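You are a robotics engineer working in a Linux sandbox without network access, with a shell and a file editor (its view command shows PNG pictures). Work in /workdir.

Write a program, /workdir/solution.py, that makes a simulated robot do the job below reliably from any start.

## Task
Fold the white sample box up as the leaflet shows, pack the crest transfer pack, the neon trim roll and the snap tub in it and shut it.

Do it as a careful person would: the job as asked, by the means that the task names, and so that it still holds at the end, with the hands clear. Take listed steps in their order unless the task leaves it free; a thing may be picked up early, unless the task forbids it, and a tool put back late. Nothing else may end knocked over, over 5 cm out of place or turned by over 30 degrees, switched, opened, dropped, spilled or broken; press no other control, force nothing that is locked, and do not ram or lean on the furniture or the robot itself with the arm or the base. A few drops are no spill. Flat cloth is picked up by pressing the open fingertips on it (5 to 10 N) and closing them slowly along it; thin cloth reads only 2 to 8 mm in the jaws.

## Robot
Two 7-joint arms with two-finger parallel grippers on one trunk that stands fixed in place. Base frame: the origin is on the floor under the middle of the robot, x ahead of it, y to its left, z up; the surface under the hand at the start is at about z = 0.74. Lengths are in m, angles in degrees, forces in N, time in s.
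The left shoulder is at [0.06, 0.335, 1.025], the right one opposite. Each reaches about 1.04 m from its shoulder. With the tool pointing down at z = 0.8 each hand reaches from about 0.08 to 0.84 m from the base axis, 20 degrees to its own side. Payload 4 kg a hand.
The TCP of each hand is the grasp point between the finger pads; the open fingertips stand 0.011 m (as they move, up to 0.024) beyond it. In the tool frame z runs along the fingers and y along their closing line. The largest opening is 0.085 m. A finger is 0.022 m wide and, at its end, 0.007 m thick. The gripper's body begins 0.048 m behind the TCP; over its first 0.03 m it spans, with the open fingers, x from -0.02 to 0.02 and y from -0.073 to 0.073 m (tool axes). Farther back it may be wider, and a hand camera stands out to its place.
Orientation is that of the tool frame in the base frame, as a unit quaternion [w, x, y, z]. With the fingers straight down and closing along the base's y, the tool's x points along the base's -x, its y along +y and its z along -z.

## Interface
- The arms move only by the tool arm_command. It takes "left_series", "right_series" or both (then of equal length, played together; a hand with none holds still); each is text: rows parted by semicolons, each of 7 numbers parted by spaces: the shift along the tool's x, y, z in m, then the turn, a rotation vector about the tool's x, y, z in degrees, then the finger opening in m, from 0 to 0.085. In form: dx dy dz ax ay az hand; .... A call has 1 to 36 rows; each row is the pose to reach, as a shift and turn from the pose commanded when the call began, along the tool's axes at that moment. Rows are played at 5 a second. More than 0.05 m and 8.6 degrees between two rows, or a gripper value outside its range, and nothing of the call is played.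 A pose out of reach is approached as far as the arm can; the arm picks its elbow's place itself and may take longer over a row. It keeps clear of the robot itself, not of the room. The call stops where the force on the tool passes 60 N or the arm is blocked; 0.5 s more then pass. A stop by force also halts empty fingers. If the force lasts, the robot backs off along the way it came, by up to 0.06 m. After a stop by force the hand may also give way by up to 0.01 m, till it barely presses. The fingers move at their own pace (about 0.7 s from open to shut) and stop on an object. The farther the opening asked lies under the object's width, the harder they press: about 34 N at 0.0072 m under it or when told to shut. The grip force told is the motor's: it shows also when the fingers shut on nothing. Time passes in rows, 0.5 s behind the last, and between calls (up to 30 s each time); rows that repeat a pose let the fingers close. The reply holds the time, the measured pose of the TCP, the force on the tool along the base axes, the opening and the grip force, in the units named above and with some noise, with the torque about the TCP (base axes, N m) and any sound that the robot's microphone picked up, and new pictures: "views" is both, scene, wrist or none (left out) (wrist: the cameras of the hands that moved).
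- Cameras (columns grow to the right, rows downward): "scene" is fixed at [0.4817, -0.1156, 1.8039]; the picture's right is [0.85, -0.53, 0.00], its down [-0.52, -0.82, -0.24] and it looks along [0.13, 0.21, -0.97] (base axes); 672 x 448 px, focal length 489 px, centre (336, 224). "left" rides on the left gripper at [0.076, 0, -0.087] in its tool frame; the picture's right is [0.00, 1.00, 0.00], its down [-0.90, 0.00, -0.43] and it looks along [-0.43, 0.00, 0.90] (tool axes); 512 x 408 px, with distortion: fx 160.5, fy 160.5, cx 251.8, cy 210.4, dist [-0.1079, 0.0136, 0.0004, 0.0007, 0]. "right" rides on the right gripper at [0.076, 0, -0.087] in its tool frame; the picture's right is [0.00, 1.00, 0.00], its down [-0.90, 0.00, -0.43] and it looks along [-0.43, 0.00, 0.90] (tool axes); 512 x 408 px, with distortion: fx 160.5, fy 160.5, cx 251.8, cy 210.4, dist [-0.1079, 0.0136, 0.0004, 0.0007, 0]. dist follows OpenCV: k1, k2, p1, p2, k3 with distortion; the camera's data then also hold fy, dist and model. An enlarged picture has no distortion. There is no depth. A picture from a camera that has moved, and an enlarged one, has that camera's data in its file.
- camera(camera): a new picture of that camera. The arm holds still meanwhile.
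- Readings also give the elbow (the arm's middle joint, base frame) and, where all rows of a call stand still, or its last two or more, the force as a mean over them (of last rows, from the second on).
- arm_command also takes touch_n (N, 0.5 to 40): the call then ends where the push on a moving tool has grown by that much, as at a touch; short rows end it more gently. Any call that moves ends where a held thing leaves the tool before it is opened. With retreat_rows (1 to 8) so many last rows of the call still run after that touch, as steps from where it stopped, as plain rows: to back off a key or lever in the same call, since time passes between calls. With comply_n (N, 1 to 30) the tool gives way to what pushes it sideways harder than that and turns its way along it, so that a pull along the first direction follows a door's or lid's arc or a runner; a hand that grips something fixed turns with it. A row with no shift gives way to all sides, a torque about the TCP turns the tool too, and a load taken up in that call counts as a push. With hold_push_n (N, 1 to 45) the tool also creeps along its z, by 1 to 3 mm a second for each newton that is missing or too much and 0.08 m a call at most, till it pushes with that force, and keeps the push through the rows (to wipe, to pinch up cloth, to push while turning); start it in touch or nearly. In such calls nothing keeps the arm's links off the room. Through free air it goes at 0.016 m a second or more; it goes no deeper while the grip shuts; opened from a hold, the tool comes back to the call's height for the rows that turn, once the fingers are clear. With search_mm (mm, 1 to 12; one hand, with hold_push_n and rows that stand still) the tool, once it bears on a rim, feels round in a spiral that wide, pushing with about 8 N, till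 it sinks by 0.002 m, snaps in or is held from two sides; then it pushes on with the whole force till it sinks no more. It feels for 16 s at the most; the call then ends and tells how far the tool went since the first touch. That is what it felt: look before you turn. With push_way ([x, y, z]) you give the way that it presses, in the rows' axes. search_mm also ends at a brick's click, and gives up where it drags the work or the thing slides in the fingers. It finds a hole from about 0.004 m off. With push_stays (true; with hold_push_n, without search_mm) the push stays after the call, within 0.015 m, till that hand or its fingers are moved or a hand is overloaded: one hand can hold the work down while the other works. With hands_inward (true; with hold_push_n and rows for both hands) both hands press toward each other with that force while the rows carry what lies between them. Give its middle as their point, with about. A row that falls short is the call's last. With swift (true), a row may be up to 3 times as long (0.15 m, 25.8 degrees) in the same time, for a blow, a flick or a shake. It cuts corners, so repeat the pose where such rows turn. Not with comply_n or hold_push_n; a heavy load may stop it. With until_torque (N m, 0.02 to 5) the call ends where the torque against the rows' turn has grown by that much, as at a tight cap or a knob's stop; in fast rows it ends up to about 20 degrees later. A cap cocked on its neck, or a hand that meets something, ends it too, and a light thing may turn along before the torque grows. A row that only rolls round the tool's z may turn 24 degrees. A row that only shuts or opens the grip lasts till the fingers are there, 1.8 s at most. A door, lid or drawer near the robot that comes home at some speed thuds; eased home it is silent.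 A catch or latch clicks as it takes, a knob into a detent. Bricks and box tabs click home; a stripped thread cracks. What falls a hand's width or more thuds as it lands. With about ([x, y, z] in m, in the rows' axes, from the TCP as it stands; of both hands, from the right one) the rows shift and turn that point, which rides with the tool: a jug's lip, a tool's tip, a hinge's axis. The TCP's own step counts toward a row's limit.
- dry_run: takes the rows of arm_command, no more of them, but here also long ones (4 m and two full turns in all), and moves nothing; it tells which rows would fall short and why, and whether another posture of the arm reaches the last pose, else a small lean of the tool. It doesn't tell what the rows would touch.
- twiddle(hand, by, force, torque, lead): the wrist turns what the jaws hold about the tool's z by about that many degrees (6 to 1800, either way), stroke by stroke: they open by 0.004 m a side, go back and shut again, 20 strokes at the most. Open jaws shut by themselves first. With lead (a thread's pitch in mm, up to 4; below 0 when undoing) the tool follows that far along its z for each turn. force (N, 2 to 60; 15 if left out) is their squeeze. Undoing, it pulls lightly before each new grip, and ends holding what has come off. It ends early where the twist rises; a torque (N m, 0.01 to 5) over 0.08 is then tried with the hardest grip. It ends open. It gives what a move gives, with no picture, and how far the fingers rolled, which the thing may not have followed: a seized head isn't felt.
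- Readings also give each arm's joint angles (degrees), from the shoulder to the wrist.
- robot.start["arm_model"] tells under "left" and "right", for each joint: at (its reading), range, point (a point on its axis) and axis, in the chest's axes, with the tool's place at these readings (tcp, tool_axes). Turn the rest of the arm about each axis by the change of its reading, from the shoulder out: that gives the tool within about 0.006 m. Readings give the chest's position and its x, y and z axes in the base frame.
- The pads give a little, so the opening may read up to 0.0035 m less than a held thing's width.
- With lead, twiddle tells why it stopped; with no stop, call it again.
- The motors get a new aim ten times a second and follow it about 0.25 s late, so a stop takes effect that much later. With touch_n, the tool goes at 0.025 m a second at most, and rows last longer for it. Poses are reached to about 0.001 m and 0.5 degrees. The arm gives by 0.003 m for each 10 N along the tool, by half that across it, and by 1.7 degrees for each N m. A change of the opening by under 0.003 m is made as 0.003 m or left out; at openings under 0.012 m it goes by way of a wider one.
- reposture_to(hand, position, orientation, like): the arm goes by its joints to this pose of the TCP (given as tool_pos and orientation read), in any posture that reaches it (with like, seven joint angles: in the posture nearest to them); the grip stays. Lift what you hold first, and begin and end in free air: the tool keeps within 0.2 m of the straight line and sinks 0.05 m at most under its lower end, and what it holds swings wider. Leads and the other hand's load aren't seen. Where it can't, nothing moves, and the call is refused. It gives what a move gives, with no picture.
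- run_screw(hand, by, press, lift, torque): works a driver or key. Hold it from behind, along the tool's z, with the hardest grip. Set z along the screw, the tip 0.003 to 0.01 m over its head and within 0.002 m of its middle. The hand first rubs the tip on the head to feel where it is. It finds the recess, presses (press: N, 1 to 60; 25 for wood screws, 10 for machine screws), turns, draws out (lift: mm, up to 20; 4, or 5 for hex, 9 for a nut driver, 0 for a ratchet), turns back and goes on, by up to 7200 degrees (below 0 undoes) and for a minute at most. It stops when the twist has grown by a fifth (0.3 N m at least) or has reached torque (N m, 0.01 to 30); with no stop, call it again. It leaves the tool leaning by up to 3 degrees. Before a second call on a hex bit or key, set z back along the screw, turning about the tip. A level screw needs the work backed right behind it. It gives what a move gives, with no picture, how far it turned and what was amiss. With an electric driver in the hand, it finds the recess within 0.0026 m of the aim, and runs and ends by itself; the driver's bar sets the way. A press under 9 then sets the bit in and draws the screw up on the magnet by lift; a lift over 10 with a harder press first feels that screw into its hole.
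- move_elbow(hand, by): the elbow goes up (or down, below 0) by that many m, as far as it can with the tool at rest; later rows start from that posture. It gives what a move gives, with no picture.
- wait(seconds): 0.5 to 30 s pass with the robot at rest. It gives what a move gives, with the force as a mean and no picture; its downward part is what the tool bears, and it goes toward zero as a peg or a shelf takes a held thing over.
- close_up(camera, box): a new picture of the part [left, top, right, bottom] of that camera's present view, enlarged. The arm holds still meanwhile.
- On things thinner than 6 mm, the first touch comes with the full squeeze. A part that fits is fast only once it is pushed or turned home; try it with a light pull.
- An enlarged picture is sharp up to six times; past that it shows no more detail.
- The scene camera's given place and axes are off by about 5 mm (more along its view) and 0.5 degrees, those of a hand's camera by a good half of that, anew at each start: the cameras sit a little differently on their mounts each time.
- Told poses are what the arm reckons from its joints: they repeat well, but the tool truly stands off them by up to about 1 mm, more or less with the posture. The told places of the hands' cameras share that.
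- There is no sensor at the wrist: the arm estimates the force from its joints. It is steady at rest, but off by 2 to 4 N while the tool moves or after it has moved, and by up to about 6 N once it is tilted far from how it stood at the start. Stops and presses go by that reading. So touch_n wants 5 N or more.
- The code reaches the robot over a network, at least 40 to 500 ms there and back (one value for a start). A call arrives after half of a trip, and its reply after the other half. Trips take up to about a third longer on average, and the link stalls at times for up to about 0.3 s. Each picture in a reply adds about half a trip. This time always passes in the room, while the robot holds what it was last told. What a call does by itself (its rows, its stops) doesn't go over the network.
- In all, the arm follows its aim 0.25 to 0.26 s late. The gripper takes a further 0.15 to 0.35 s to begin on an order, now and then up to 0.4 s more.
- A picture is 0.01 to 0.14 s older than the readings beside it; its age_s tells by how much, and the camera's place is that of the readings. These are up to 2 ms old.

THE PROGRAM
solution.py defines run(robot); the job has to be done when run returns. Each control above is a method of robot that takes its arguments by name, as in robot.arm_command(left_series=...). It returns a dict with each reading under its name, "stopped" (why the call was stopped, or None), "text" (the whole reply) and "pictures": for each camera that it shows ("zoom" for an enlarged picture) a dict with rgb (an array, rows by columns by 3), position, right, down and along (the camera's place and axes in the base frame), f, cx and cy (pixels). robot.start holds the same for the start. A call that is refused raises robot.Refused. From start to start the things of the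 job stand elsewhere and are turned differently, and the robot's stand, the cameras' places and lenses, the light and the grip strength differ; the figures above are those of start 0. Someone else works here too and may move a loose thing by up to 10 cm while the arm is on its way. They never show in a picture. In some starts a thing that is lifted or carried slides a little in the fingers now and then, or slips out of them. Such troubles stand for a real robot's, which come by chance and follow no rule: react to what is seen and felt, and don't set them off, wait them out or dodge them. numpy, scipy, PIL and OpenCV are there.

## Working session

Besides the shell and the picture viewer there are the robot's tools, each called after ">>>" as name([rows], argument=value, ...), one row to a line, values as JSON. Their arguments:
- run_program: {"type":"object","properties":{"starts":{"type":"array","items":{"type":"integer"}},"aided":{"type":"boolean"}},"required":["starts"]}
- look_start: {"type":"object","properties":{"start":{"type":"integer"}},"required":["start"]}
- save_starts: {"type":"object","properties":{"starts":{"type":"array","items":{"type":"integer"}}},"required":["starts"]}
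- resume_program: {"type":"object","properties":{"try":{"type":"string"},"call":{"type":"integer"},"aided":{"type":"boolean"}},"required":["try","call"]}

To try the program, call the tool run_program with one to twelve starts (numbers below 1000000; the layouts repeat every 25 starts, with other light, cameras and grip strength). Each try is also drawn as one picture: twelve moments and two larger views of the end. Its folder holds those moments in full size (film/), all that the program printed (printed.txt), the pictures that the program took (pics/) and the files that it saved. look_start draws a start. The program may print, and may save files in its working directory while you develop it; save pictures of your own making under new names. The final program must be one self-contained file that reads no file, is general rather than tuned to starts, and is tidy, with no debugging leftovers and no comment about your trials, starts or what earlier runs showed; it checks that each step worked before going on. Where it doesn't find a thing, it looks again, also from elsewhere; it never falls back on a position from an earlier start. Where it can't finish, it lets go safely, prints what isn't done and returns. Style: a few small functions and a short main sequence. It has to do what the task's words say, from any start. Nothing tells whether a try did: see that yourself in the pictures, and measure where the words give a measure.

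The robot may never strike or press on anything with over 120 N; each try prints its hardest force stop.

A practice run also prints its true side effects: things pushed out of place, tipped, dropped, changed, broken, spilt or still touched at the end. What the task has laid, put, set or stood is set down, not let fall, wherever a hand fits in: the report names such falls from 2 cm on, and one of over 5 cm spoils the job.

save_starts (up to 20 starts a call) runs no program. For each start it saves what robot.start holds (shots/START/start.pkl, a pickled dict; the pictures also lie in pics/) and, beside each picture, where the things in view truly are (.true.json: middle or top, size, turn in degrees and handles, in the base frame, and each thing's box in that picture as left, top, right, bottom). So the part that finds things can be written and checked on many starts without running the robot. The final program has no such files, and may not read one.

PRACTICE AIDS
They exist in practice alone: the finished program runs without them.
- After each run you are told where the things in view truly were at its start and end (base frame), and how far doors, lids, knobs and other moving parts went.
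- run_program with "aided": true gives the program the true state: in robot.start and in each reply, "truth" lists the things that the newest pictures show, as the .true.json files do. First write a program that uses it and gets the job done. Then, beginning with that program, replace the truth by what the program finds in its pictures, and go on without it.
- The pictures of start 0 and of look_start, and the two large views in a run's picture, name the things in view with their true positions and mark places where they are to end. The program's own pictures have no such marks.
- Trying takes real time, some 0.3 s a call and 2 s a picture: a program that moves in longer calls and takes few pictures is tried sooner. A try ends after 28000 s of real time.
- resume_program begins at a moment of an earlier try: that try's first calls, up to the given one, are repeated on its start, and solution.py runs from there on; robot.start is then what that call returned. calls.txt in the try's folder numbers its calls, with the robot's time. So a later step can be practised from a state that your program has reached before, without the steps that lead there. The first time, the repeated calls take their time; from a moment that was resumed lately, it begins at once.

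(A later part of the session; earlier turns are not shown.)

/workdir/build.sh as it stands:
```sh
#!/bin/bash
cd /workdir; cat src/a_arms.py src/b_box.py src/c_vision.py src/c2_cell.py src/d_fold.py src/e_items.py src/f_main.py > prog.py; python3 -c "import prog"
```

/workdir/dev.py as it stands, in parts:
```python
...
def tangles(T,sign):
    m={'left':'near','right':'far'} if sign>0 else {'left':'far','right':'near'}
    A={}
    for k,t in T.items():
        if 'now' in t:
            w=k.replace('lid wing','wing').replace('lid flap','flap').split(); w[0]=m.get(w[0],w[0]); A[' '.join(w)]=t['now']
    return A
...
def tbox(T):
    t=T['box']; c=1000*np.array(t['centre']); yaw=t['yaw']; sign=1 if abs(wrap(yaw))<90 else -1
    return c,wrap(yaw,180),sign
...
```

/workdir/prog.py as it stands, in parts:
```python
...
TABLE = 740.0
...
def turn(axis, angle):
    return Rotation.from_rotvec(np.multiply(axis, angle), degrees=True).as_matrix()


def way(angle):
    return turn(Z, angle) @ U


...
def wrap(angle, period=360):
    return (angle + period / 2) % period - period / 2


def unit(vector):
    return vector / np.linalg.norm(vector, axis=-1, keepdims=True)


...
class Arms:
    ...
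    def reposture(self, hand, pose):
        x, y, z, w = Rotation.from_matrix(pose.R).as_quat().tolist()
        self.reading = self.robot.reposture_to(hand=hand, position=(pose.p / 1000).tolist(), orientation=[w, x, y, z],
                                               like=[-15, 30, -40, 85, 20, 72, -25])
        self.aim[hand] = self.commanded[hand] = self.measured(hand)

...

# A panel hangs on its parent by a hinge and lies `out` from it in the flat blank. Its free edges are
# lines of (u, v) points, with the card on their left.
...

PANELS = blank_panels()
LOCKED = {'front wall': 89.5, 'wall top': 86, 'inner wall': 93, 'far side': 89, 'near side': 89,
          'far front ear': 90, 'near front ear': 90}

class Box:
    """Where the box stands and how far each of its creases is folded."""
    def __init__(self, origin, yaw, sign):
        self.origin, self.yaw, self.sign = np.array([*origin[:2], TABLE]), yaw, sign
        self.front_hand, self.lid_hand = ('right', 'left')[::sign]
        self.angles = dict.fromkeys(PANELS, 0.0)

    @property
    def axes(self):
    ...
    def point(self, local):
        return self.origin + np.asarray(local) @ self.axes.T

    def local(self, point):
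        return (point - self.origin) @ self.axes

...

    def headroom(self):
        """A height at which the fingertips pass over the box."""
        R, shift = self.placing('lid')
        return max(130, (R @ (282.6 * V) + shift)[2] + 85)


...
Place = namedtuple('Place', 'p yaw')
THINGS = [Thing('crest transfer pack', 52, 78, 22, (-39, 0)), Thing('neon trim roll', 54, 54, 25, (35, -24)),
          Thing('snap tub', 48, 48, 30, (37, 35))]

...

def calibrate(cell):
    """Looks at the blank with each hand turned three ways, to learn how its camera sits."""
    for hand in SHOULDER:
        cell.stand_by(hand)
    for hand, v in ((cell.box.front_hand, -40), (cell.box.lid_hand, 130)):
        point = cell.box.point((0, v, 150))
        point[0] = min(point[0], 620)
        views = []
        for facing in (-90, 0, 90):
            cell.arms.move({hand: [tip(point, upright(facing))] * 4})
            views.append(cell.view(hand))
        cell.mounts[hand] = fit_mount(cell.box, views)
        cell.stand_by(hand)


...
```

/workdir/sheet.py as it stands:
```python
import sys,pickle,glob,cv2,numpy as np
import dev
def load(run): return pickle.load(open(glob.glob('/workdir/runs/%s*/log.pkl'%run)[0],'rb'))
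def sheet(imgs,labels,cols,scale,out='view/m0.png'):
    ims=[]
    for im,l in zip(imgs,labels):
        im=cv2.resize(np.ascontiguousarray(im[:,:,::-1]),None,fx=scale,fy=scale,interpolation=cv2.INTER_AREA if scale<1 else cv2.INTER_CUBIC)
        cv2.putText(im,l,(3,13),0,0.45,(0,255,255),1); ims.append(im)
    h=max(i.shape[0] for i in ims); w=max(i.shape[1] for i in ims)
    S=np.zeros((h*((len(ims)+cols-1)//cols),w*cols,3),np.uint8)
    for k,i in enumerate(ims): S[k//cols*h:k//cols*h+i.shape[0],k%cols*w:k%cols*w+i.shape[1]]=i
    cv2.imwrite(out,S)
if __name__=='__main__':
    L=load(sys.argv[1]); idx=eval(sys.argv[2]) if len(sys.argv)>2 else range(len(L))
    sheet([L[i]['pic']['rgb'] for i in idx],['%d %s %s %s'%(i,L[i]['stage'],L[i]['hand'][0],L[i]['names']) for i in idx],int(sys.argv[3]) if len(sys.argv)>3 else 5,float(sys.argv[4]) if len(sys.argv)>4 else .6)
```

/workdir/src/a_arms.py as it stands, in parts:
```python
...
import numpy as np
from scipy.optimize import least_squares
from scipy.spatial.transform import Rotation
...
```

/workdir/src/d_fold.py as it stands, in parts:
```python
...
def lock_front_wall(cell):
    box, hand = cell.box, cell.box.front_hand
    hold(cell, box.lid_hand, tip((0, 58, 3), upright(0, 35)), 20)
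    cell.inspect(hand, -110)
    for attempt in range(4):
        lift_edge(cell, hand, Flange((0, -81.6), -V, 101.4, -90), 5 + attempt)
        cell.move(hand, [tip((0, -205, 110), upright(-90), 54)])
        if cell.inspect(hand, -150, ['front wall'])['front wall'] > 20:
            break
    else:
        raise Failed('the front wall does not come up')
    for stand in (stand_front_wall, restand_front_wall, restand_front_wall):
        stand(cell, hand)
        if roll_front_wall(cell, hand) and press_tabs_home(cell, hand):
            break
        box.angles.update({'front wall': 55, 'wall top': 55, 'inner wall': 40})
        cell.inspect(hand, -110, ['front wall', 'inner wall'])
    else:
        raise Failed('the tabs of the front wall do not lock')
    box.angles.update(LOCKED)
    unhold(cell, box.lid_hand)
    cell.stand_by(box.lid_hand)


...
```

View /workdir/view/m0.png

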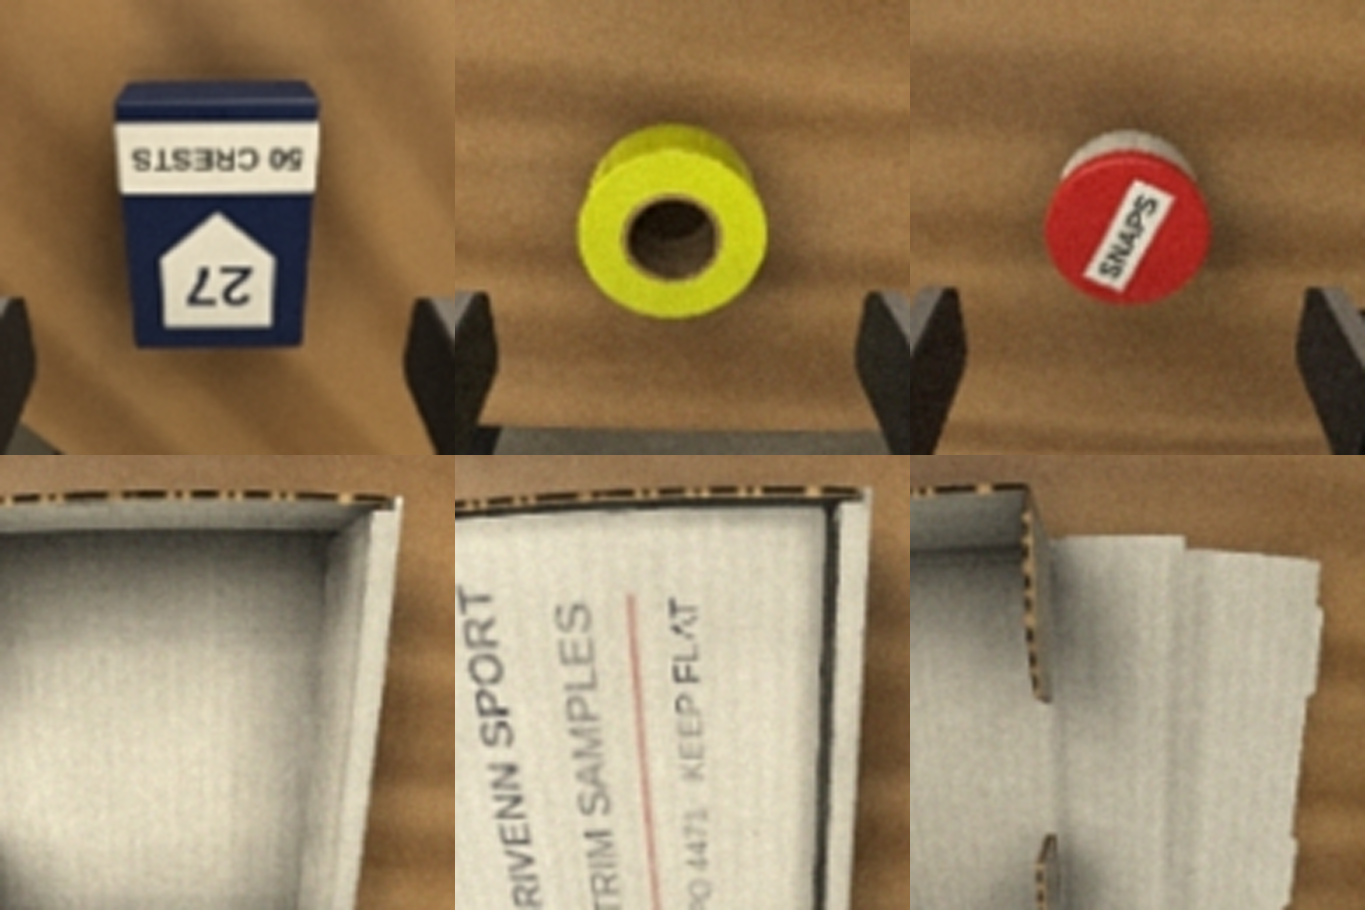

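```bash
cd /workdir && python3 - <<'EOF'
s=open('src/b_box.py').read()
a=s.index('# A panel hangs'); b=s.index('PANELS = blank_panels()')
new='''# A panel hangs on its parent by a hinge and lies `out` from it in the flat blank. Its cut edges, and
# the folded ones that show from outside, are lines of (u, v) points with the panel on their left.
Panel = namedtuple('Panel', 'parent hinge out cuts folds', defaults=[()])


def mirrored(lines):
    return [[(-u, v) for u, v in line[::-1]] for line in lines]


def blank_panels():
    def both(*lines):
        return list(lines) + mirrored(lines)
    panels = {
        'front wall': Panel(None, 81.6, -V, both([(88.5, -129), (88.5, -85)])),
        'wall top': Panel('front wall', 129.6, -V, [], both([(84, -128.1), (0, -128.1)])),
        'inner wall': Panel('wall top', 136.5, -V, both([(81.5, -183), (84, -142)], [(66, -183), (81.5, -183)],
                                                        [(33, -186), (62, -186)], [(0, -183), (29, -183)])),
        'back wall': Panel(None, 81.6, V, both([(86.5, 85), (86.5, 128)])),
        'lid': Panel('back wall', 129.6, V, [], both([(83.5, 140), (83.5, 276)], [(76, 284.1), (0, 284.1)])),
        'flap': Panel('lid', 282.6, V, both([(77, 286), (65.5, 322), (0, 322)])),
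    }
    for name, out, flip in (('far', U, list), ('near', -U, mirrored)):
        panels[name + ' side'] = Panel(None, 86.5, out, flip([[(135, -76), (135, 76)]]))
        panels[name + ' front ear'] = Panel(name + ' side', 78.2, -V,
                                            flip([[(92, -138.5), (123, -138.5), (133, -118), (133, -82)]]))
        panels[name + ' back ear'] = Panel(name + ' side', 78.2, V,
                                           flip([[(133, 82), (133, 113), (123, 133.5), (92, 133.5)]]))
        panels[name + ' wing'] = Panel('lid', 82, out, flip([[(122.5, 180), (122.5, 260), (86, 274.5)]]))
    return panels


def dotted(lines):
    """Points about 7 mm apart along the lines, in the middle of the card, and the direction at each."""
    dots = [(a + share * (b - a), unit(b - a)) for line in lines for a, b in zip(np.array(line), np.array(line[1:]))
            for share in np.linspace(0, 1, 2 * round(np.linalg.norm(b - a) / 7) + 1)[1::2]]
    points, tangents = np.pad(np.reshape(dots, (-1, 2, 2)), ((0, 0), (0, 0), (0, 1))).transpose(1, 0, 2)
    return points + 1.5 * Z, tangents


'''
s=s[:a]+new+s[b:]
s=s.replace("PANELS = blank_panels()\n","PANELS = blank_panels()\nDOTS = {name: (dotted(panel.cuts), dotted(panel.folds)) for name, panel in PANELS.items()}\n")
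open('src/b_box.py','w').write(s)
EOF
cat > src/c_vision.py <<'EOF'


# ---------------------------------------------------------------- pictures

class View:
    """A hand camera's picture, in colours that make the box's card white.

    `mount` is how the camera sits off its told place: a shift and a turn in its own axes.
    """

    def __init__(self, picture, mount, white=None):
        self.picture, self.mount = picture, mount
        self.told_axes = np.column_stack([picture[k] for k in ('right', 'down', 'along')])
        self.eye = self.placing(mount)[0]
        rgb = cv2.GaussianBlur(picture['rgb'].astype(np.float32), (0, 0), 0.6)
        self.white = self.card_colour(rgb) if white is None else white
        self.colours = rgb / self.white
        black = (self.colours.max(axis=2) < 0.28).astype(np.uint8)
        hands = cv2.dilate(cv2.erode(black, np.ones((6, 6))), np.ones((13, 13))) > 0
        self.whiteness = np.where(hands, np.nan, 2 * self.colours[..., 2] - self.colours[..., 0])

    def card_colour(self, rgb):
        """The flat blank is the brightest thing in the middle of the table."""
        seen = self.sample(rgb, grid(range(480, 780, 5), range(-250, 250, 5), [TABLE]))
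        seen = seen[np.isfinite(seen[:, 2])]
        return np.median(seen[seen[:, 2] >= np.percentile(seen[:, 2], 70)], axis=0)

    def placing(self, mount):
        return 1000 * self.picture['position'] + self.told_axes @ mount[:3], self.told_axes @ turn(mount[3:], 1)

    def project(self, points, mount=None):
        eye, axes = self.placing(self.mount if mount is None else mount)
        seen = (points - eye) @ axes
        x, y = np.moveaxis(seen[..., :2] / np.maximum(seen[..., 2:], 1), -1, 0)
        k1, k2, p1, p2, k3 = self.picture['dist']
        r2 = x * x + y * y
        gain = 1 + r2 * (k1 + r2 * (k2 + r2 * k3)) + 2 * (p1 * y + p2 * x)
        return np.stack([self.picture['cx'] + self.picture['f'] * (x * gain + p2 * r2),
                         self.picture['cy'] + self.picture['fy'] * (y * gain + p1 * r2)], axis=-1)

    def sample(self, image, points):
        """The image's values where the points show in it; NaN outside."""
        pixels = self.project(points).astype(np.float32)
        rows = pixels.reshape(-1, pixels.shape[-2], 2)
        values = cv2.remap(image, rows, None, cv2.INTER_LINEAR, borderValue=[np.nan] * 3)
        return values.reshape(pixels.shape[:-1] + image.shape[2:])

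    def ground(self, pixel, height):
        """The point at that height which shows at the pixel."""
        fit = least_squares(lambda xy: self.project(np.array([*xy, height])) - pixel, self.eye[:2])
        return np.array([*fit.x, height])

    def contrast(self, points, outward_step):
        """How much whiter it is inside the edge points than outside."""
        inner, outer = (self.sample(self.whiteness, points + k * outward_step) for k in (-1, 1))
        return np.nan_to_num(inner - outer)


def grid(*axes):
    return np.stack(np.meshgrid(*axes, indexing='ij'), axis=-1).reshape(-1, len(axes)).astype(float)


# ---------------------------------------------------------------- seeing the box

Edges = namedtuple('Edges', 'panel flat points sideways')


def family(names):
    """These panels and all that hang on them."""
    children = [name for name, panel in PANELS.items() if panel.parent in names]
    return [*names, *family(children)] if names else []


def edges_in(view, box, names, angles=None):
    """The panels' edges on the faces that the camera sees, in the box frame, with the way off the card."""
    eye, found = box.local(view.eye), []
    for name in names:
        R, shift = box.placing(name, angles)
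        face = np.sign(((eye - shift) @ R)[2] - 1.5)
        for points, tangents in DOTS[name][:1 if face > 0 else 2]:
            sideways = face * np.cross(tangents @ R.T, Z)
            level = np.linalg.norm(sideways, axis=1) > 0.7
            flat = points[level] + 1.5 * face * Z
            found.append(Edges(np.full(len(flat), name), flat, flat @ R.T + shift, unit(sideways[level])))
    return Edges(*map(np.concatenate, zip(*found)))


def search_placing(box, views, names, span, turning, step):
    """Tries the box at places and turns round where it is believed to be, and moves it to the best."""
    offsets = box.origin + grid(*[np.arange(-span, span + 1, step)] * 2, [0])
    edges = [edges_in(view, box, names) for view in views]
    thin = slice(None, None, max(1, int(step / 2)))
    best = []
    for yaw in box.yaw + np.arange(-turning, turning + 0.1, step / 2.5):
        axes = Box(box.origin, yaw, box.sign).axes
        score = sum(view.contrast(offsets[:, None] + e.points[thin] @ axes.T, (step + 1) * e.sideways[thin] @ axes.T)
                    .clip(-0.2, 0.5).sum(axis=1) for view, e in zip(views, edges))
        best.append((score.max(), yaw, score.argmax()))
    _, box.yaw, index = max(best)
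    box.origin = offsets[index]


def search_angle(box, view, name):
    def score(angle):
        edges = edges_in(view, box, family([name]), {**box.angles, name: angle})
        return view.contrast(box.point(edges.points), 2.5 * edges.sideways @ box.axes.T).clip(0, 0.3).sum()
    box.angles[name] = float(max(range(0, 112, 2), key=score))


def match_edges(view, box, names, reach):
    """Finds the model's edge points in the picture. Returns them with their pixels and the normals there."""
    edges = edges_in(view, box, names)
    points, sideways = box.point(edges.points), edges.sideways @ box.axes.T
    shifts = np.arange(-reach, reach + 0.1, 0.2)
    contrast = view.contrast(points + shifts[:, None, None] * sideways, 1.6 * sideways)
    peak = contrast.argmax(axis=0)
    good = (contrast.max(axis=0) > 0.17) & (peak > 0) & (peak < len(shifts) - 1)
    points = points + shifts[peak, None] * sideways
    pixels = view.project(points)
    along = unit(view.project(points + np.cross(sideways, Z)) - pixels)
    return edges.panel[good], edges.flat[good], pixels[good], along[good, ::-1] * (1, -1)


def fit_box(box, views, names, free=(), mount_too=False):
    """Fits the box's place, the free creases and, if asked, the camera's mount to the edges seen.

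    Returns how many edge points agree with the result.
    """
    start = np.array([*box.origin[:2], box.yaw, *(box.angles[name] for name in free), *views[0].mount])
    leeway = np.array([4, 4, 1.5] + [6] * len(free) + [3, 3, 3, 0.4, 0.4, 0.4])
    count = len(start) - 6 * (not mount_too)

    def apply(change):
        values = start + np.pad(change, (0, len(start) - count))
        box.origin, box.yaw = np.array([*values[:2], TABLE]), values[2]
        box.angles.update(zip(free, values[3:-6]))
        for view in views:
            view.mount = values[-6:]

    def misses(change, matches):
        apply(change)
        result = []
        for view, (panels, flat, pixels, normals) in zip(views, matches):
            points = np.zeros_like(flat)
            for name in set(panels):
                R, shift = box.placing(name)
                points[panels == name] = flat[panels == name] @ R.T + shift
            result.append(((view.project(box.point(points)) - pixels) * normals).sum(axis=1))
        return np.concatenate([*result, change / leeway[:count]])
    change = np.zeros(count)
    for reach in (7, 4, 2.5):
        matches = [match_edges(view, box, names, reach) for view in views]
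        change = least_squares(misses, change, loss='cauchy', f_scale=reach / 5, args=(matches,)).x
        left = misses(change, matches)
    return np.sum(abs(left[:-count]) < 0.8)


def find_blank(views):
    """The flat blank, wherever and however it lies, or None."""
    box = Box((640, 0), 0, 1)
    search_placing(box, views, PANELS, 180, 180, 9)
    box = Box(box.origin, wrap(box.yaw, 180), 1 if abs(wrap(box.yaw)) < 90 else -1)
    search_placing(box, views, PANELS, 12, 4, 3)
    return box if fit_box(box, views, PANELS) > 60 else None


def observe_box(box, view, names):
    """Updates the box's place and its creases, of which the named ones may stand at any angle.

    Returns how many edge points agree with the result.
    """
    shown = [name for name in PANELS if name not in box.hidden]
    steady = [name for name in shown if name not in family(names)]
    search_placing(box, [view], steady, 8, 2.4, 2)
    for name in names:
        search_angle(box, view, name)
    free = [name for name in shown if name in names or (box.angles[name] > 5 and name not in box.fixed)]
    return fit_box(box, [view], shown, free)


def find_table_edge(views):
    """The x at which the wood of the table begins."""
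    points = grid(range(300, 600), range(-400, 401, 10), [TABLE]).reshape(300, -1, 3)
    wood = 0
    for view in views:
        red, _, blue = np.moveaxis(view.sample(view.colours, points), -1, 0)
        wood = wood + np.nan_to_num(red - blue).clip(0, 0.2).sum(axis=1)
    return 303 + float(np.argmax(wood[6:] - wood[:-6]))


# ---------------------------------------------------------------- seeing the three things

# `spot` is the place in the box; `tint` is positive on the thing's colour, which it has from `low` up.
Thing = namedtuple('Thing', 'name width length height low spot tint')
Place = namedtuple('Place', 'p yaw')
THINGS = [Thing('crest transfer pack', 52, 78, 22, 0, (-39, 0), (-1.25, 0, 1, -0.025)),
          Thing('neon trim roll', 54, 54, 25, 0, (35, -24), (-0.8, 1.4, -1, -0.1)),
          Thing('snap tub', 48, 48, 30, 24, (37, 35), (1, -1.7, 0, -0.05))]
COMPASS = np.array([way(angle)[:2] for angle in range(0, 360, 10)])


def corners(thing):
    """The corners of the thing's coloured part, with its length along the first axis."""
    if thing.width == thing.length:
        rim = COMPASS * thing.width / 2
    else:
        rim = grid([-0.5, 0.5], [-0.5, 0.5]) * (thing.length, thing.width)
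    return np.array([(*xy, z) for xy in rim for z in (thing.low, thing.height)])


def fit_thing(view, thing, pixels, floor):
    """Stands the thing where its outline fits that of the pixels. Returns the misfit in mm and the place."""
    outline, shape = (pixels @ COMPASS.T).max(axis=0) + 0.3, corners(thing)
    middle = view.ground((pixels.min(axis=0) + pixels.max(axis=0)) / 2, floor + (thing.low + thing.height) / 2)

    def misses(values):
        points = shape @ turn(Z, values[2]).T + (*values[:2], floor)
        return (view.project(points) @ COMPASS.T).max(axis=0) - outline
    fit = min((least_squares(misses, [*middle[:2], yaw], loss='soft_l1', f_scale=0.5)
               for yaw in ([0] if thing.width == thing.length else [0, 45, 90, 135])), key=lambda fit: fit.cost)
    size = np.linalg.norm(view.project(middle + 0.5 * V) - view.project(middle - 0.5 * V))
    return np.mean(abs(fit.fun)) / size, Place(np.array([*fit.x[:2], floor]), fit.x[2] * (thing.width != thing.length))


def find_thing(view, thing, floor=0):
    """Where the thing stands on the table, or `floor` above it; None if it is not seen whole."""
    tinted = (cv2.GaussianBlur(view.colours, (0, 0), 0.5) @ thing.tint[:3] + thing.tint[3] > 0).astype(np.uint8)
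    tinted = cv2.morphologyEx(tinted, cv2.MORPH_OPEN, np.ones((2, 2)), anchor=(0, 0))
    count, labels = cv2.connectedComponents(cv2.dilate(tinted, np.ones((5, 5))))
    blobs = [np.argwhere((labels == k) & (tinted > 0))[:, ::-1] for k in range(1, count)]
    fits = [fit_thing(view, thing, pixels, TABLE + floor) for pixels in blobs if len(pixels) > 25]
    fits = [(misfit, place) for misfit, place in fits if misfit < 3 and 400 < place.p[0] < 950 and abs(place.p[1]) < 750]
    return min(fits, key=lambda fit: fit[0])[1] if fits else None
EOF
python3 - <<'EOF'
s=open('/workdir/src/b_box.py').read()
s=s.replace("        self.angles = dict.fromkeys(PANELS, 0.0)\n","        self.angles = dict.fromkeys(PANELS, 0.0)\n        self.fixed, self.hidden = [], []\n")
open('/workdir/src/b_box.py','w').write(s)
EOF
./build.sh
cat > vt_start.py <<'EOF'
# find_blank / find_thing / table edge on the start pictures
import pickle,json,time,sys,numpy as np
from prog import *
np.set_printoptions(precision=1,suppress=True,linewidth=170)
for s in eval(sys.argv[1]):
    st=pickle.load(open('shots/%d/start.pkl'%s,'rb')); T={t['name']:t for c in ('scene','left','right') for t in json.load(open('shots/%d/pics/000_%s.true.json'%(s,c)))['things']}
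    vs=[View(st['pictures'][h],np.zeros(6)) for h in('left','right')]
    t=time.time(); b=find_blank(vs) if len(sys.argv)>2 else None; tb=T['white sample box']
    o='%2d %.1fs '%(s,time.time()-t)+(str(b.origin[:2]-1000*np.array(tb['centre'][:2]))+' %.1f'%wrap(b.yaw+(b.sign<0)*180-tb['yaw']) if b else 'None')+' e%.0f'%find_table_edge(vs)
    for th in THINGS:
        o+=' |'
        for v in vs:
            p=find_thing(v,th); tt=T[th.name]
            o+=' '+('-' if p is None else '%.0f,%.0f'%tuple(p.p[:2]-1000*np.array(tt['centre'][:2]))+(',%.0f°'%wrap(p.yaw-tt['yaw']-90,180) if th.width!=th.length else ''))
    print(o,flush=True)
EOF
python3 vt_start.py "range(20)" 1
```

```text
 0 1.9s [-3.8  0.1] 0.3 e457 | - - | -5,-4 -1,-4 | -8,-2 -5,-2
 1 1.2s [-0.8  1. ] 0.2 e458 | - - | -5,3 -1,-4 | -8,6 -1,-3
 2 1.2s [-4.5 -3.7] 0.6 e454 | - - | -8,3 -0,-6 | -12,6 -4,-4
 3 1.4s [-1.6  2.6] 0.5 e455 | - - | -6,-1 - | -5,0 -3,-0
 4 1.4s [-1.2 -1.3] -0.1 e457 | - - | -5,-0 -1,-5 | -6,4 -
 5 1.2s [-1.4  0.7] -0.1 e454 | - - | -2,-8 -10,0 | -4,-2 -
 6 1.4s [-0.6 -0.8] -0.4 e457 | - - | -7,3 -3,-4 | -5,9 -2,-3
 7 1.4s [0.9 2.7] 0.4 e459 | - - | 1,4 -2,-2 | - -5,-2
 8 1.4s [ 3.  -3.2] -0.3 e460 | - - | -3,-9 -3,-7 | -6,-6 0,-4
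 9 1.2s [-1.7 -0.1] 0.7 e456 | - - | -3,-4 -4,-3 | -6,-1 -9,-3
10 1.2s [-4.2 -0.9] 0.1 e454 | - - | -7,-4 -5,-8 | -8,-2 -6,-7
11 1.2s [-0.4 -0.4] -0.1 e455 | - - | -2,-5 -6,-2 | -4,-2 -6,-4
12 1.2s [-7.2 -5.2] 0.0 e452 | - - | -12,-9 -4,-8 | -12,-7 -4,-8
13 1.4s [-0.6  2.3] 0.4 e459 | - - | 0,-6 -4,-1 | - -10,-2
14 1.4s [2.7 2.2] 0.1 e457 | - - | -6,1 5,-9 | -8,1 5,-7
15 1.4s [-2. -1.] -0.5 e457 | - - | -4,-5 1,-9 | -5,-5 -2,-9
16 1.3s [0.5 0.6] -0.4 e458 | - - | -3,-3 -2,-2 | -4,-0 -4,-3
17 1.4s [-0.9 -3.4] 0.2 e459 | - - | -2,5 -2,-5 | -7,9 -6,-5
18 1.3s [-1.5  1.3] -0.5 e456 | - - | -5,-4 - | -7,-1 -10,-6
19 1.3s [-4.7 -1.5] -0.4 e452 | - - | -7,-3 -8,-4 | -8,-3 -10,-4
```

```bash
cd /workdir && python3 - <<'EOF'
from sheet import *
from prog import *
import json
ims=[];lab=[]
for s,h in ((0,'left'),(1,'left'),(2,'left'),(10,'left'),(17,'left'),(18,'left')):
    st=pickle.load(open('shots/%d/start.pkl'%s,'rb')); T={t['name']:t for t in json.load(open('shots/%d/pics/000_%s.true.json'%(s,h)))['things']}
    v=View(st['pictures'][h],np.zeros(6)); t=T['crest transfer pack']; l,tp,r,b=t['box']
    c=v.colours[tp:b,l:r].reshape(-1,3); bl=c[:,2]-c[:,0]; print(s,v.white,(100*c[np.argsort(bl)[-int(len(c)*.15)]]).round(),(100*c[np.argsort(bl)[-10]]).round())
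L=load('040'); w=View(load('029')[0]['pic'],np.zeros(6)).white
v=View(L[9]['pic'],np.zeros(6),w)
for q in ((243,225),(228,210),(250,176),(250,178),(222,220),(250,170),(190,260),(260,380)): print(q,(100*v.colours[q[1],q[0]]).round())
v=View(L[10]['pic'],np.zeros(6),w)
for q in ((235,210),(255,175),(255,240),(200,200),(290,200),(300,230),(215,160)): print(q,(100*v.colours[q[1],q[0]]).round())
w=View(load('029')[1]['pic'],np.zeros(6)).white
v=View(L[11]['pic'],np.zeros(6),w)
for q in ((252,195),(252,190),(252,187),(235,215),(270,230)): print(q,(100*v.colours[q[1],q[0]]).round())
v=View(L[13]['pic'],np.zeros(6),w)
for q in ((240,210),(252,197),(252,194),(252,190),(265,228)): print(q,(100*v.colours[q[1],q[0]]).round())
EOF
```

```text
0 [225.8 215.5 188.7] [48. 51. 59.] [108. 111. 121.]
1 [191.8 187.5 179.7] [ 9. 11. 18.] [39. 42. 52.]
2 [218.5 217.3 232.4] [26. 28. 36.] [48. 51. 63.]
10 [146.2 146.9 141.3] [14. 15. 25.] [12. 15. 25.]
17 [254.4 241.4 218. ] [ 94.  98. 104.] [ 99. 104. 114.]
18 [193.1 183.1 164.4] [68. 70. 77.] [49. 51. 61.]
(243, 225) [107. 107. 109.]
(228, 210) [13. 17. 33.]
(250, 176) [24. 27. 39.]
(250, 178) [29. 32. 46.]
(222, 220) [36. 27. 19.]
(250, 170) [45. 35. 26.]
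(190, 260) [19. 17. 15.]
(260, 380) [21. 20. 20.]
(235, 210) [35. 36. 45.]
(255, 175) [ 8. 10. 15.]
(255, 240) [21. 23. 33.]
(200, 200) [81. 81. 80.]
(290, 200) [25. 25. 23.]
(300, 230) [41. 40. 38.]
(215, 160) [69. 68. 67.]
(252, 195) [94. 98. 17.]
(252, 190) [73. 72.  6.]
(252, 187) [69. 69. 11.]
(235, 215) [90. 95. 17.]
(270, 230) [89. 92. 16.]
(240, 210) [79. 18. 17.]
(252, 197) [82. 21. 21.]
(252, 194) [77. 26. 23.]
(252, 190) [78. 72. 70.]
(265, 228) [75. 17. 17.]
```

```bash
cd /workdir && python3 - <<'EOF'
s=open('src/c_vision.py').read()
a=s.index('def find_thing')
s=s[:a]+'''def tinted_patches(view, thing):
    """The pixels of each patch in the thing's colour; a label may cut one in two."""
    tint = cv2.GaussianBlur(view.colours, (0, 0), 0.5) @ thing.tint[:3] + thing.tint[3]
    labels = ndimage.label(tint > 0)[0]
    tinted = np.isin(labels, labels[tint > 0.035])
    labels, count = ndimage.label(ndimage.maximum_filter(tinted, 21))
    return [np.argwhere((labels == k + 1) & tinted)[:, ::-1] for k in range(count)]


def find_thing(view, thing, floor=0):
    """Where the thing stands on the table, or `floor` above it; None if it is not seen whole."""
    fits = [fit_thing(view, thing, pixels, TABLE + floor) for pixels in tinted_patches(view, thing) if len(pixels) > 25]
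    fits = [(misfit, place) for misfit, place in fits if misfit < 3 and 400 < place.p[0] < 950 and abs(place.p[1]) < 750]
    return min(fits, key=lambda fit: fit[0])[1] if fits else None
'''
s=s.replace("(-1.25, 0, 1, -0.025)","(-1.05, 0, 1, -0.03)")
open('src/c_vision.py','w').write(s)
s=open('src/a_arms.py').read()
s=s.replace("from scipy.optimize","from scipy import ndimage\nfrom scipy.optimize")
open('src/a_arms.py','w').write(s)
EOF
./build.sh; python3 vt_start.py "range(20)"
```

```text
 0 0.0s None e457 | - - | -3,-2 2,-2 | -4,-0 -2,1
 1 0.0s None e458 | - - | -2,5 1,-2 | -5,8 1,-1
 2 0.0s None e454 | - - | -5,5 3,-3 | -8,8 -1,-2
 3 0.0s None e455 | - - | -2,1 - | -2,2 -1,2
 4 0.0s None e457 | - - | -2,2 3,-2 | -3,5 -
 5 0.0s None e454 | - - | 3,-5 -6,3 | -1,-0 -5,1
 6 0.0s None e457 | - - | -3,5 1,-1 | -2,11 1,-1
 7 0.0s None e459 | - - | 4,7 1,-0 | 2,10 -2,1
 8 0.0s None e460 | - - | 1,-7 1,-4 | -2,-5 2,-2
 9 0.0s None e456 | - - | 1,-1 -1,-0 | -2,1 -5,-0
10 0.0s None e454 | - - | -3,-2 -1,-5 | -5,-0 -2,-5
11 0.0s None e455 | - - | 3,-3 -2,1 | -1,-0 -3,-1
12 0.0s None e452 | - - | -8,-6 1,-5 | -8,-5 -1,-5
13 0.0s None e459 | - - | 4,-4 -1,1 | - -5,1
14 0.0s None e457 | - - | -2,4 8,-6 | -3,3 9,-5
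15 0.0s None e457 | - - | -1,-3 5,-6 | -1,-3 3,-6
16 0.0s None e458 | - - | 1,-1 1,1 | -1,2 -1,-0
17 0.0s None e459 | - - | 1,7 0,-3 | -3,10 -3,-2
18 0.0s None e456 | - - | -2,-2 - | -3,1 -6,-3
19 0.0s None e452 | - - | -5,-2 -6,-2 | -4,-2 -7,-2
```

```bash
cd /workdir && python3 - <<'EOF'
from sheet import *
from prog import *
import json
ims=[];lab=[]
th=THINGS[0]
for s,h in ((0,'left'),(1,'left'),(2,'left'),(10,'left'),(17,'left'),(18,'left')):
    st=pickle.load(open('shots/%d/start.pkl'%s,'rb'))
    v=View(st['pictures'][h],np.zeros(6)); im=v.picture['rgb'].copy()
    for px in tinted_patches(v,th):
        im[px[:,1],px[:,0]]=(255,0,255)
        if len(px)>25: m,p=fit_thing(v,th,px,TABLE); print(s,len(px),round(m,1),p.p.round(),end=' | ')
    print(); ims.append(im); lab.append(str(s))
sheet(ims,lab,3,.9)
EOF
```

```text
0 585 10.1 [585. 432. 740.] | 0 561 27.0 [1753. 1735.  740.] | 0 461 69.6 [2111. 1256.  740.] | 
1 275 6.4 [710. 405. 740.] | 1 1248 84.0 [1787. 1742.  740.] | 1 202 61.8 [2357. 1223.  740.] | 
2 238 11.8 [687. 361. 740.] | 2 492 41.5 [1725. 1739.  740.] | 2 118 27.0 [2221. 1254.  740.] | 
10 177 14.0 [698. 325. 740.] | 10 1225 75.6 [1717. 1746.  740.] | 10 325 61.7 [2306. 1310.  740.] | 
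17 214 15.1 [788. 444. 740.] | 17 1054 61.5 [1750. 1734.  740.] | 17 180 30.2 [2335. 1282.  740.] | 
18 329 11.8 [613. 413. 740.] | 18 794 57.1 [1794. 1860.  740.] | 18 548 95.0 [2137. 1267.  740.] | 
```

View /workdir/view/m0.png

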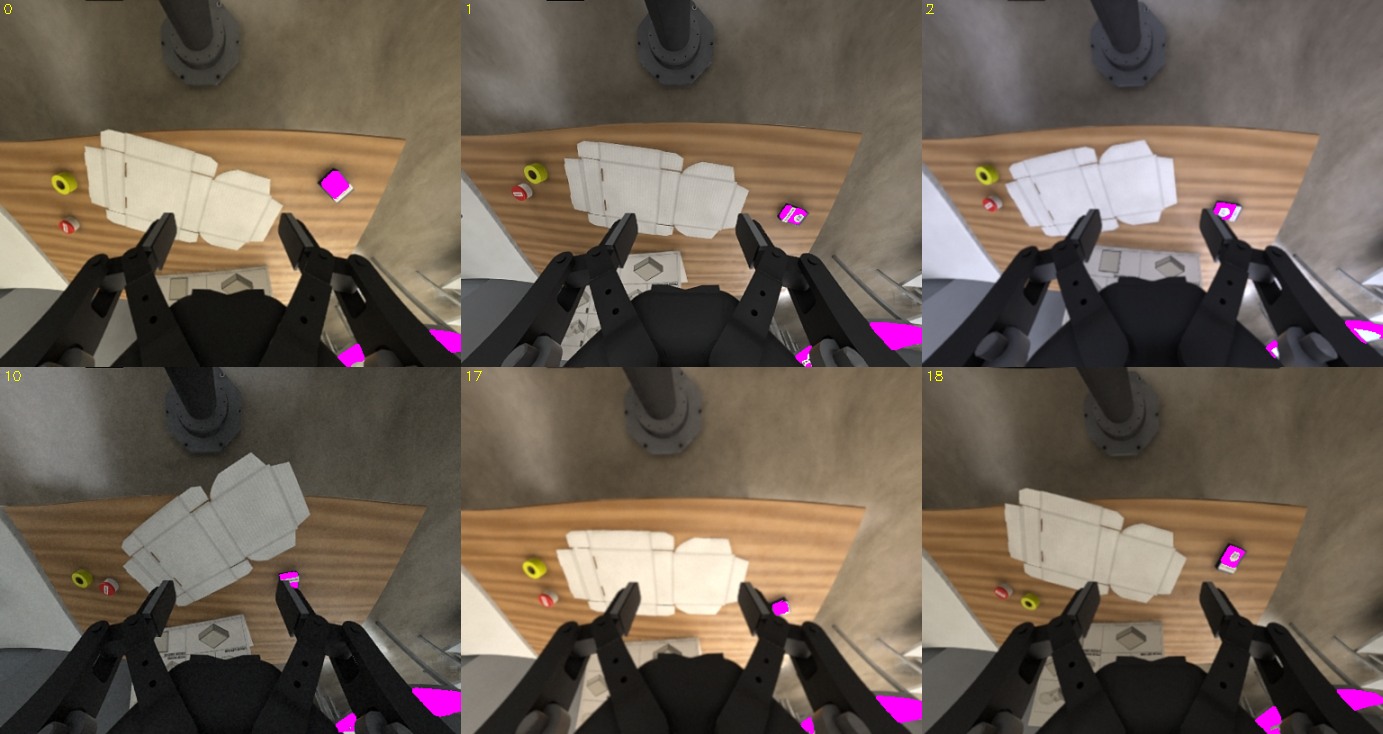

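```bash
cd /workdir && python3 - <<'EOF'
s=open('src/c_vision.py').read()
a=s.index('COMPASS =')
s=s[:a]+'''

def footprint(thing, yaw, step, margin=0):
    """A mask of the thing seen from above, with its length along `yaw`, that sums to one."""
    axis = step * np.arange(-round(60 / step), round(60 / step) + 1)
    along, across = abs(grid(axis, axis) @ turn(Z, yaw)[:2, :2]).T
    outside = np.maximum(along - thing.length / 2, across - thing.width / 2)
    if thing.width == thing.length:
        outside = np.hypot(along, across) - thing.width / 2
    return np.clip((margin - outside) / step + 0.5, 0, 1).reshape(len(axis), -1).astype(np.float32)


def match_thing(view, thing, middle, span, step, yaws):
    """The place where the thing covers most of its colour and least wood, with none of its colour round it."""
    red, _, blue = np.moveaxis(view.colours, -1, 0)
    tinted = np.clip((view.colours @ thing.tint[:3] + thing.tint[3]) / 0.03, 0, 1)
    wood = np.clip((red - blue) / (red + blue + 0.05) / 0.14 - 0.5, 0, 1)
    likeness = np.maximum(2 * tinted - 1, 0.2 + 0.8 * tinted - 1.2 * wood).astype(np.float32)
    axes = [np.arange(-half, half + step / 2, step) for half in span]
    points = (middle + grid(*axes, [0])).reshape(len(axes[0]), -1, 3)
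    layers = [np.nan_to_num(view.sample(likeness, points + z * Z)) for z in (thing.low, thing.height)]
    fits = []
    for yaw in yaws if thing.width != thing.length else [0]:
        inner = footprint(thing, yaw, step)
        ring = footprint(thing, yaw, step, 12) - footprint(thing, yaw, step, 4)
        score = cv2.filter2D(np.mean(layers, axis=0), -1, inner / inner.sum())
        score -= cv2.filter2D((np.min(layers, axis=0) - 0.3).clip(0), -1, ring / ring.sum())
        fits.append((score.max(), Place(points.reshape(-1, 3)[score.argmax()], yaw)))
    return max(fits, key=lambda fit: fit[0])


def find_thing(view, thing, floor=0):
    """Where the thing stands on the table, or `floor` above it; None if it is not to be seen."""
    _, rough = match_thing(view, thing, np.array([680, 0, TABLE + floor]), (260, 720), 4, range(0, 180, 12))
    score, place = match_thing(view, thing, rough.p, (75, 75), 0.7, rough.yaw + np.arange(-12, 12.1, 1.5))
    return place if score > 0.33 else None
'''
a=s.index('    def ground('); b=s.index('    def contrast')
s=s[:a]+s[b:]
open('src/c_vision.py','w').write(s)
s=open('src/a_arms.py').read()
s=s.replace("from scipy import ndimage\n","")
open('src/a_arms.py','w').write(s)
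s=open('vt_start.py').read()
s=s.replace("            o+=' '+(","            o+=' %.2f:'%SC[-1]+(").replace("for s in eval","""import prog
SC=[]; mt=prog.match_thing
def m2(*a): r=mt(*a); SC.append(r[0]); return r
prog.match_thing=m2
for s in eval""")
open('vt_start.py','w').write(s)
EOF
./build.sh; time python3 vt_start.py "range(20)"
```

```text
 0 0.0s None e457 | 0.75:-3,6,2° 0.58:4,-4,4° | 0.76:-3,-2 0.44:2,-2 | 0.48:-5,2 0.32:-
 1 0.0s None e458 | 0.54:-1,0,-2° 0.50:-1,6,-4° | 0.65:-3,6 0.46:2,-1 | 0.56:-5,9 0.58:2,-1
 2 0.0s None e454 | 0.49:-8,-5,-6° 0.51:-2,-11,-8° | 0.66:-5,6 0.35:3,-4 | 0.43:-9,10 0.36:-1,-1
 3 0.0s None e455 | 0.23:- 0.44:2,8,6° | 0.66:-3,2 0.35:-3,4 | 0.63:-2,3 0.60:-0,2
 4 0.0s None e457 | 0.57:-5,-5,1° 0.57:5,-3,6° | 0.77:-2,2 0.65:1,-1 | 0.34:-5,13 0.20:-
 5 0.0s None e454 | 0.31:- 0.48:-4,-3,9° | 0.73:2,-4 0.61:-7,3 | 0.44:-1,1 0.28:-
 6 0.0s None e457 | 0.55:-1,-2,-5° 0.40:-2,-1,-4° | 0.58:-3,5 0.58:-5,-1 | 0.41:-1,12 0.33:-
 7 0.0s None e459 | 0.75:0,4,0° 0.63:-2,5,2° | 0.76:4,7 0.45:0,-0 | 0.20:- 0.37:-3,1
 8 0.0s None e460 | 0.76:1,2,2° 0.55:5,-6,-3° | 0.70:1,-6 0.66:-2,-4 | 0.57:-3,-3 0.55:3,-2
 9 0.0s None e456 | 0.61:-5,-0,2° 0.48:-4,-2,7° | 0.68:0,1 0.46:-1,-0 | 0.45:-3,3 0.36:-7,-0
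10 0.0s None e454 | 0.38:-8,1,4° 0.56:-2,-2,-10° | 0.70:-4,-1 0.57:-2,-5 | 0.58:-6,-0 0.55:-4,-4
11 0.0s None e455 | 0.62:-2,9,6° 0.55:-6,-3,12° | 0.71:2,-1 0.48:-6,1 | 0.35:-1,1 0.33:-3,-1
12 0.0s None e452 | 0.63:-7,-7,2° 0.27:- | 0.59:-9,-5 0.62:-2,-4 | 0.56:-9,-4 0.60:-1,-5
13 0.0s None e459 | 0.73:-1,2,-1° 0.53:1,-3,-1° | 0.75:4,-3 0.57:-3,1 | 0.22:- 0.20:-
14 0.0s None e457 | 0.54:11,-3,76° 0.58:9,10,-6° | 0.84:-3,4 0.69:7,-6 | 0.36:-5,6 0.35:8,-4
15 0.0s None e457 | 0.49:-1,-3,-2° 0.53:4,-2,-5° | 0.71:-1,-2 0.52:5,-6 | 0.41:-3,-1 0.24:-
16 0.0s None e458 | 0.52:2,-3,-4° 0.59:-2,6,-4° | 0.73:1,-0 0.45:-4,1 | 0.52:-1,3 0.46:-1,0
17 0.0s None e459 | 0.47:2,19,-85° 0.51:-1,-2,-2° | 0.73:1,7 0.39:1,-3 | 0.31:- 0.49:-4,-2
18 0.0s None e456 | 0.48:-0,2,2° 0.44:-2,-15,-2° | 0.71:-1,-1 0.20:- | 0.26:- 0.34:-7,-4
19 0.0s None e452 | 0.51:-1,3,2° 0.58:-7,8,2° | 0.79:-5,-2 0.52:-6,-1 | 0.25:- 0.38:-8,-2
real	0m9.112s
user	0m9.157s
sys	0m0.092s
```

```bash
cd /workdir && python3 - <<'EOF'
s=open('src/c_vision.py').read()
s=s.replace("(1, -1.7, 0, -0.05)","(1, -1.8, 0.7, -0.13)")
open('src/c_vision.py','w').write(s)
s=open('src/b_box.py').read()
s=s.replace('''    def headroom(self):''','''    def lock(self):
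        """With the tabs in their slots the front wall and the sides stand square."""
        self.angles.update(LOCKED)
        self.fixed, self.hidden = list(LOCKED), ['inner wall', 'far front ear', 'near front ear']

    def headroom(self):''')
s=s.replace("'wall top': 86, 'inner wall': 93, 'far side': 89, 'near side': 89","'wall top': 92, 'inner wall': 87, 'far side': 89.5, 'near side': 89.5")
open('src/b_box.py','w').write(s)
s=open('src/d_fold.py').read()
s=s.replace("    box.angles.update(LOCKED)\n","    box.lock()\n")
open('src/d_fold.py','w').write(s)
EOF
./build.sh
cat > vt_log.py <<'EOF'
# offline check of the box vision on logged views
import sys,time,copy,cv2
from sheet import load,sheet
import prog as P, dev
from prog import *
from dev import tbox,tangles,short
def overlay(v,box):
    im=cv2.resize(v.picture['rgb'],None,fx=2,fy=2,interpolation=cv2.INTER_CUBIC)
    e=edges_in(v,box,[n for n in PANELS if n not in box.hidden])
    for q in v.project(box.point(e.points)):
        if np.all(abs(q)<2000): cv2.circle(im,tuple(((q*2+.5)*8).round().astype(int)),9,(255,0,0),-1,cv2.LINE_AA,3)
    return im[100:560,130:900]
def err(box,T):
    c,yaw,sign=tbox(T); return '%5.1f %5.1f %4.1f'%(*(box.origin-c)[:2],box.yaw-yaw)
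def check(runs,show=(),jit=3):
    L=sum((load(r) for r in runs),[]); rng=np.random.default_rng(0)
    white={e['hand']:P.View(e['pic'],np.zeros(6)).white for e in L[:2]}; mount={h:np.zeros(6) for h in white}
    V=lambda e:P.View(e['pic'],mount[e['hand']],white[e['hand']])
    box=P.find_blank([V(e) for e in L[:2]]); print('blank',err(box,L[0]['T']))
    for h in white:
        vs=[V(e) for e in L if e['stage']=='calibrate' and e['hand']==h]
        search_placing(box,vs,PANELS,8,2.4,2); n=fit_box(box,vs,PANELS,mount_too=True); mount[h]=vs[0].mount
        print(h,n,np.round(mount[h],2).tolist(),err(box,L[0]['T']),'edge',P.find_table_edge(vs))
    ims=[];lab=[]
    for i,e in enumerate(L):
        T=e['T']
        if e['names'] is None:
            if e['stage']=='calibrate': continue
            o=''
            for th in THINGS:
                t=T.get(th.name)
                if t is None: continue
                p=P.find_thing(V(e),th,3 if t['centre'][2]*1000-th.height/2>742 else 0)
                o+=' | '+('-' if p is None else '%.1f,%.1f'%tuple(p.p[:2]-1000*np.array(t['centre'][:2]))+(',%.0f°'%wrap(p.yaw-t['yaw']-90,180) if th.width!=th.length else ''))
            print(i,e['stage'][:10],e['hand'][0],o); continue
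        box=copy.deepcopy(e['prior'])
        if not hasattr(box,'fixed'):
            box.fixed,box.hidden=[],[]
            if box.angles['inner wall']>70: box.lock()
        c,yaw,sign=tbox(T); box.origin=np.array([*(c[:2]+rng.uniform(-jit,jit,2)),TABLE]); box.yaw=yaw+rng.uniform(-1,1)
        v=V(e); t=time.time(); n=P.observe_box(box,v,e['names']); A=tangles(T,sign)
        print(i,e['stage'][:10],e['hand'][0],n,err(box,T),' '.join('%s%s %.0f/%.0f'%('*' if k in e['names'] else '',''.join(w[0] for w in k.split())+'g'*('wing' in k),box.angles[k],A[k]) for k in PANELS if k in A and (k in e['names'] or abs(box.angles[k]-A[k])>3)))
        if i in show: ims.append(overlay(v,box)); lab.append(str(i))
    if ims: sheet(ims,lab,2,1)
if __name__=='__main__': check(sys.argv[1].split(','),eval(sys.argv[2]) if len(sys.argv)>2 else ())
EOF
time python3 vt_log.py 029,040
```

```text
blank   1.5   1.4  0.1
left 450 [-0.11, 2.12, 3.66, -0.18, -0.19, -0.05]   0.4   1.3  0.2 edge 461.0
right 442 [-1.35, -0.04, -2.46, -0.0, 0.34, 0.06]   0.5   0.4  0.2 edge 461.0
0 survey_tab l  | 0.2,0.9,2° | 1.3,0.5 | 0.5,2.9
1 survey_tab r  | 3.5,-0.5,2° | - | 1.2,-0.4
8 place_blan r  | - | - | 0.5,0.3
9 place_blan r  | - | 0.5,0.2 | 0.5,0.3
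10 place_blan r  | - | 0.5,0.2 | 0.5,0.3
11 place_blan r 193   0.2   0.2  0.2 
12 place_blan r 186   0.6  -0.1  0.0 
13 place_blan r 180   0.3  -0.5 -0.1 
14 fold_sides r 133   0.3  -0.3 -0.2 
15 fold_sides r 115   0.4   0.0  0.0 *fs 84/84 ffe -0/-7 fbe 0/-7
16 fold_sides r 104   0.7  -0.1 -0.0 *ns 89/88 nfe 0/-16 nbe 0/-16
17 fold_ears r 111   0.5   0.7 -0.1 *ffe 90/90
18 fold_ears r 110   0.4  -0.5  0.1 *nfe 93/93
19 fold_ears l 150  -0.2   1.8  0.0 
20 fold_ears l 147  -0.1   1.8 -0.0 *fbe 92/90
21 fold_ears l 147   0.0   1.8  0.0 *nbe 93/90
22 lock_front r 101  -0.1   0.3 -0.0 
23 lock_front r 35   1.2   4.9 -0.4 *fw 31/28 wt 1/11
24 lock_front r 45   4.6  -1.4  1.1 *fw -18/40 wt 92/42 iw 87/68 fs 90/85 nbe 86/89
25 lock_front r 108   0.4   0.3 -0.0 
26 lock_front r 48   0.5   3.9 -0.2 *fw 31/28 wt 1/11
27 fold_lid_e l 139   0.2   0.8 -0.1 
28 fold_lid_e l 74  -0.2   0.6 -0.2 
29 fold_lid_e l 75   0.7   1.2  0.1 *fwg 92/92
30 fold_lid_e l 65  -0.4   1.2  0.0 *nwg 92/93
31 fold_lid_e l 41  -0.4   3.6 -0.1 *f 57/52
32 raise_lid r 106   0.9   0.4  0.2 
33 raise_lid r 77   1.2   0.6 -0.3 *bw 32/38 *l 125/4 f 43/53
34 pack_all l  | 0.9,0.2,0° | - | -
35 pack_all l  | -0.2,-0.4,0° | - | -
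36 pack_all r  | 4.0,20.8,18° | -0.2,0.2 | 0.5,0.3
37 pack_all r  | -4.0,-10.5,78° | - | -
38 pack_all r  | -15.3,55.1,-12° | - | 1.2,0.3
39 pack_all r  | -4.7,15.6,82° | -0.4,-0.5 | 0.0,0.5
40 shut_lid r 77   0.9   0.2 -0.2 *bw 39/38 *l 3/4
41 shut_lid r 59  -2.2   0.4 -0.2 bw 36/88 *l 111/95 f 53/85 nbe 74/89 nwg 100/92
real	0m10.460s
user	0m9.851s
sys	0m0.674s
```

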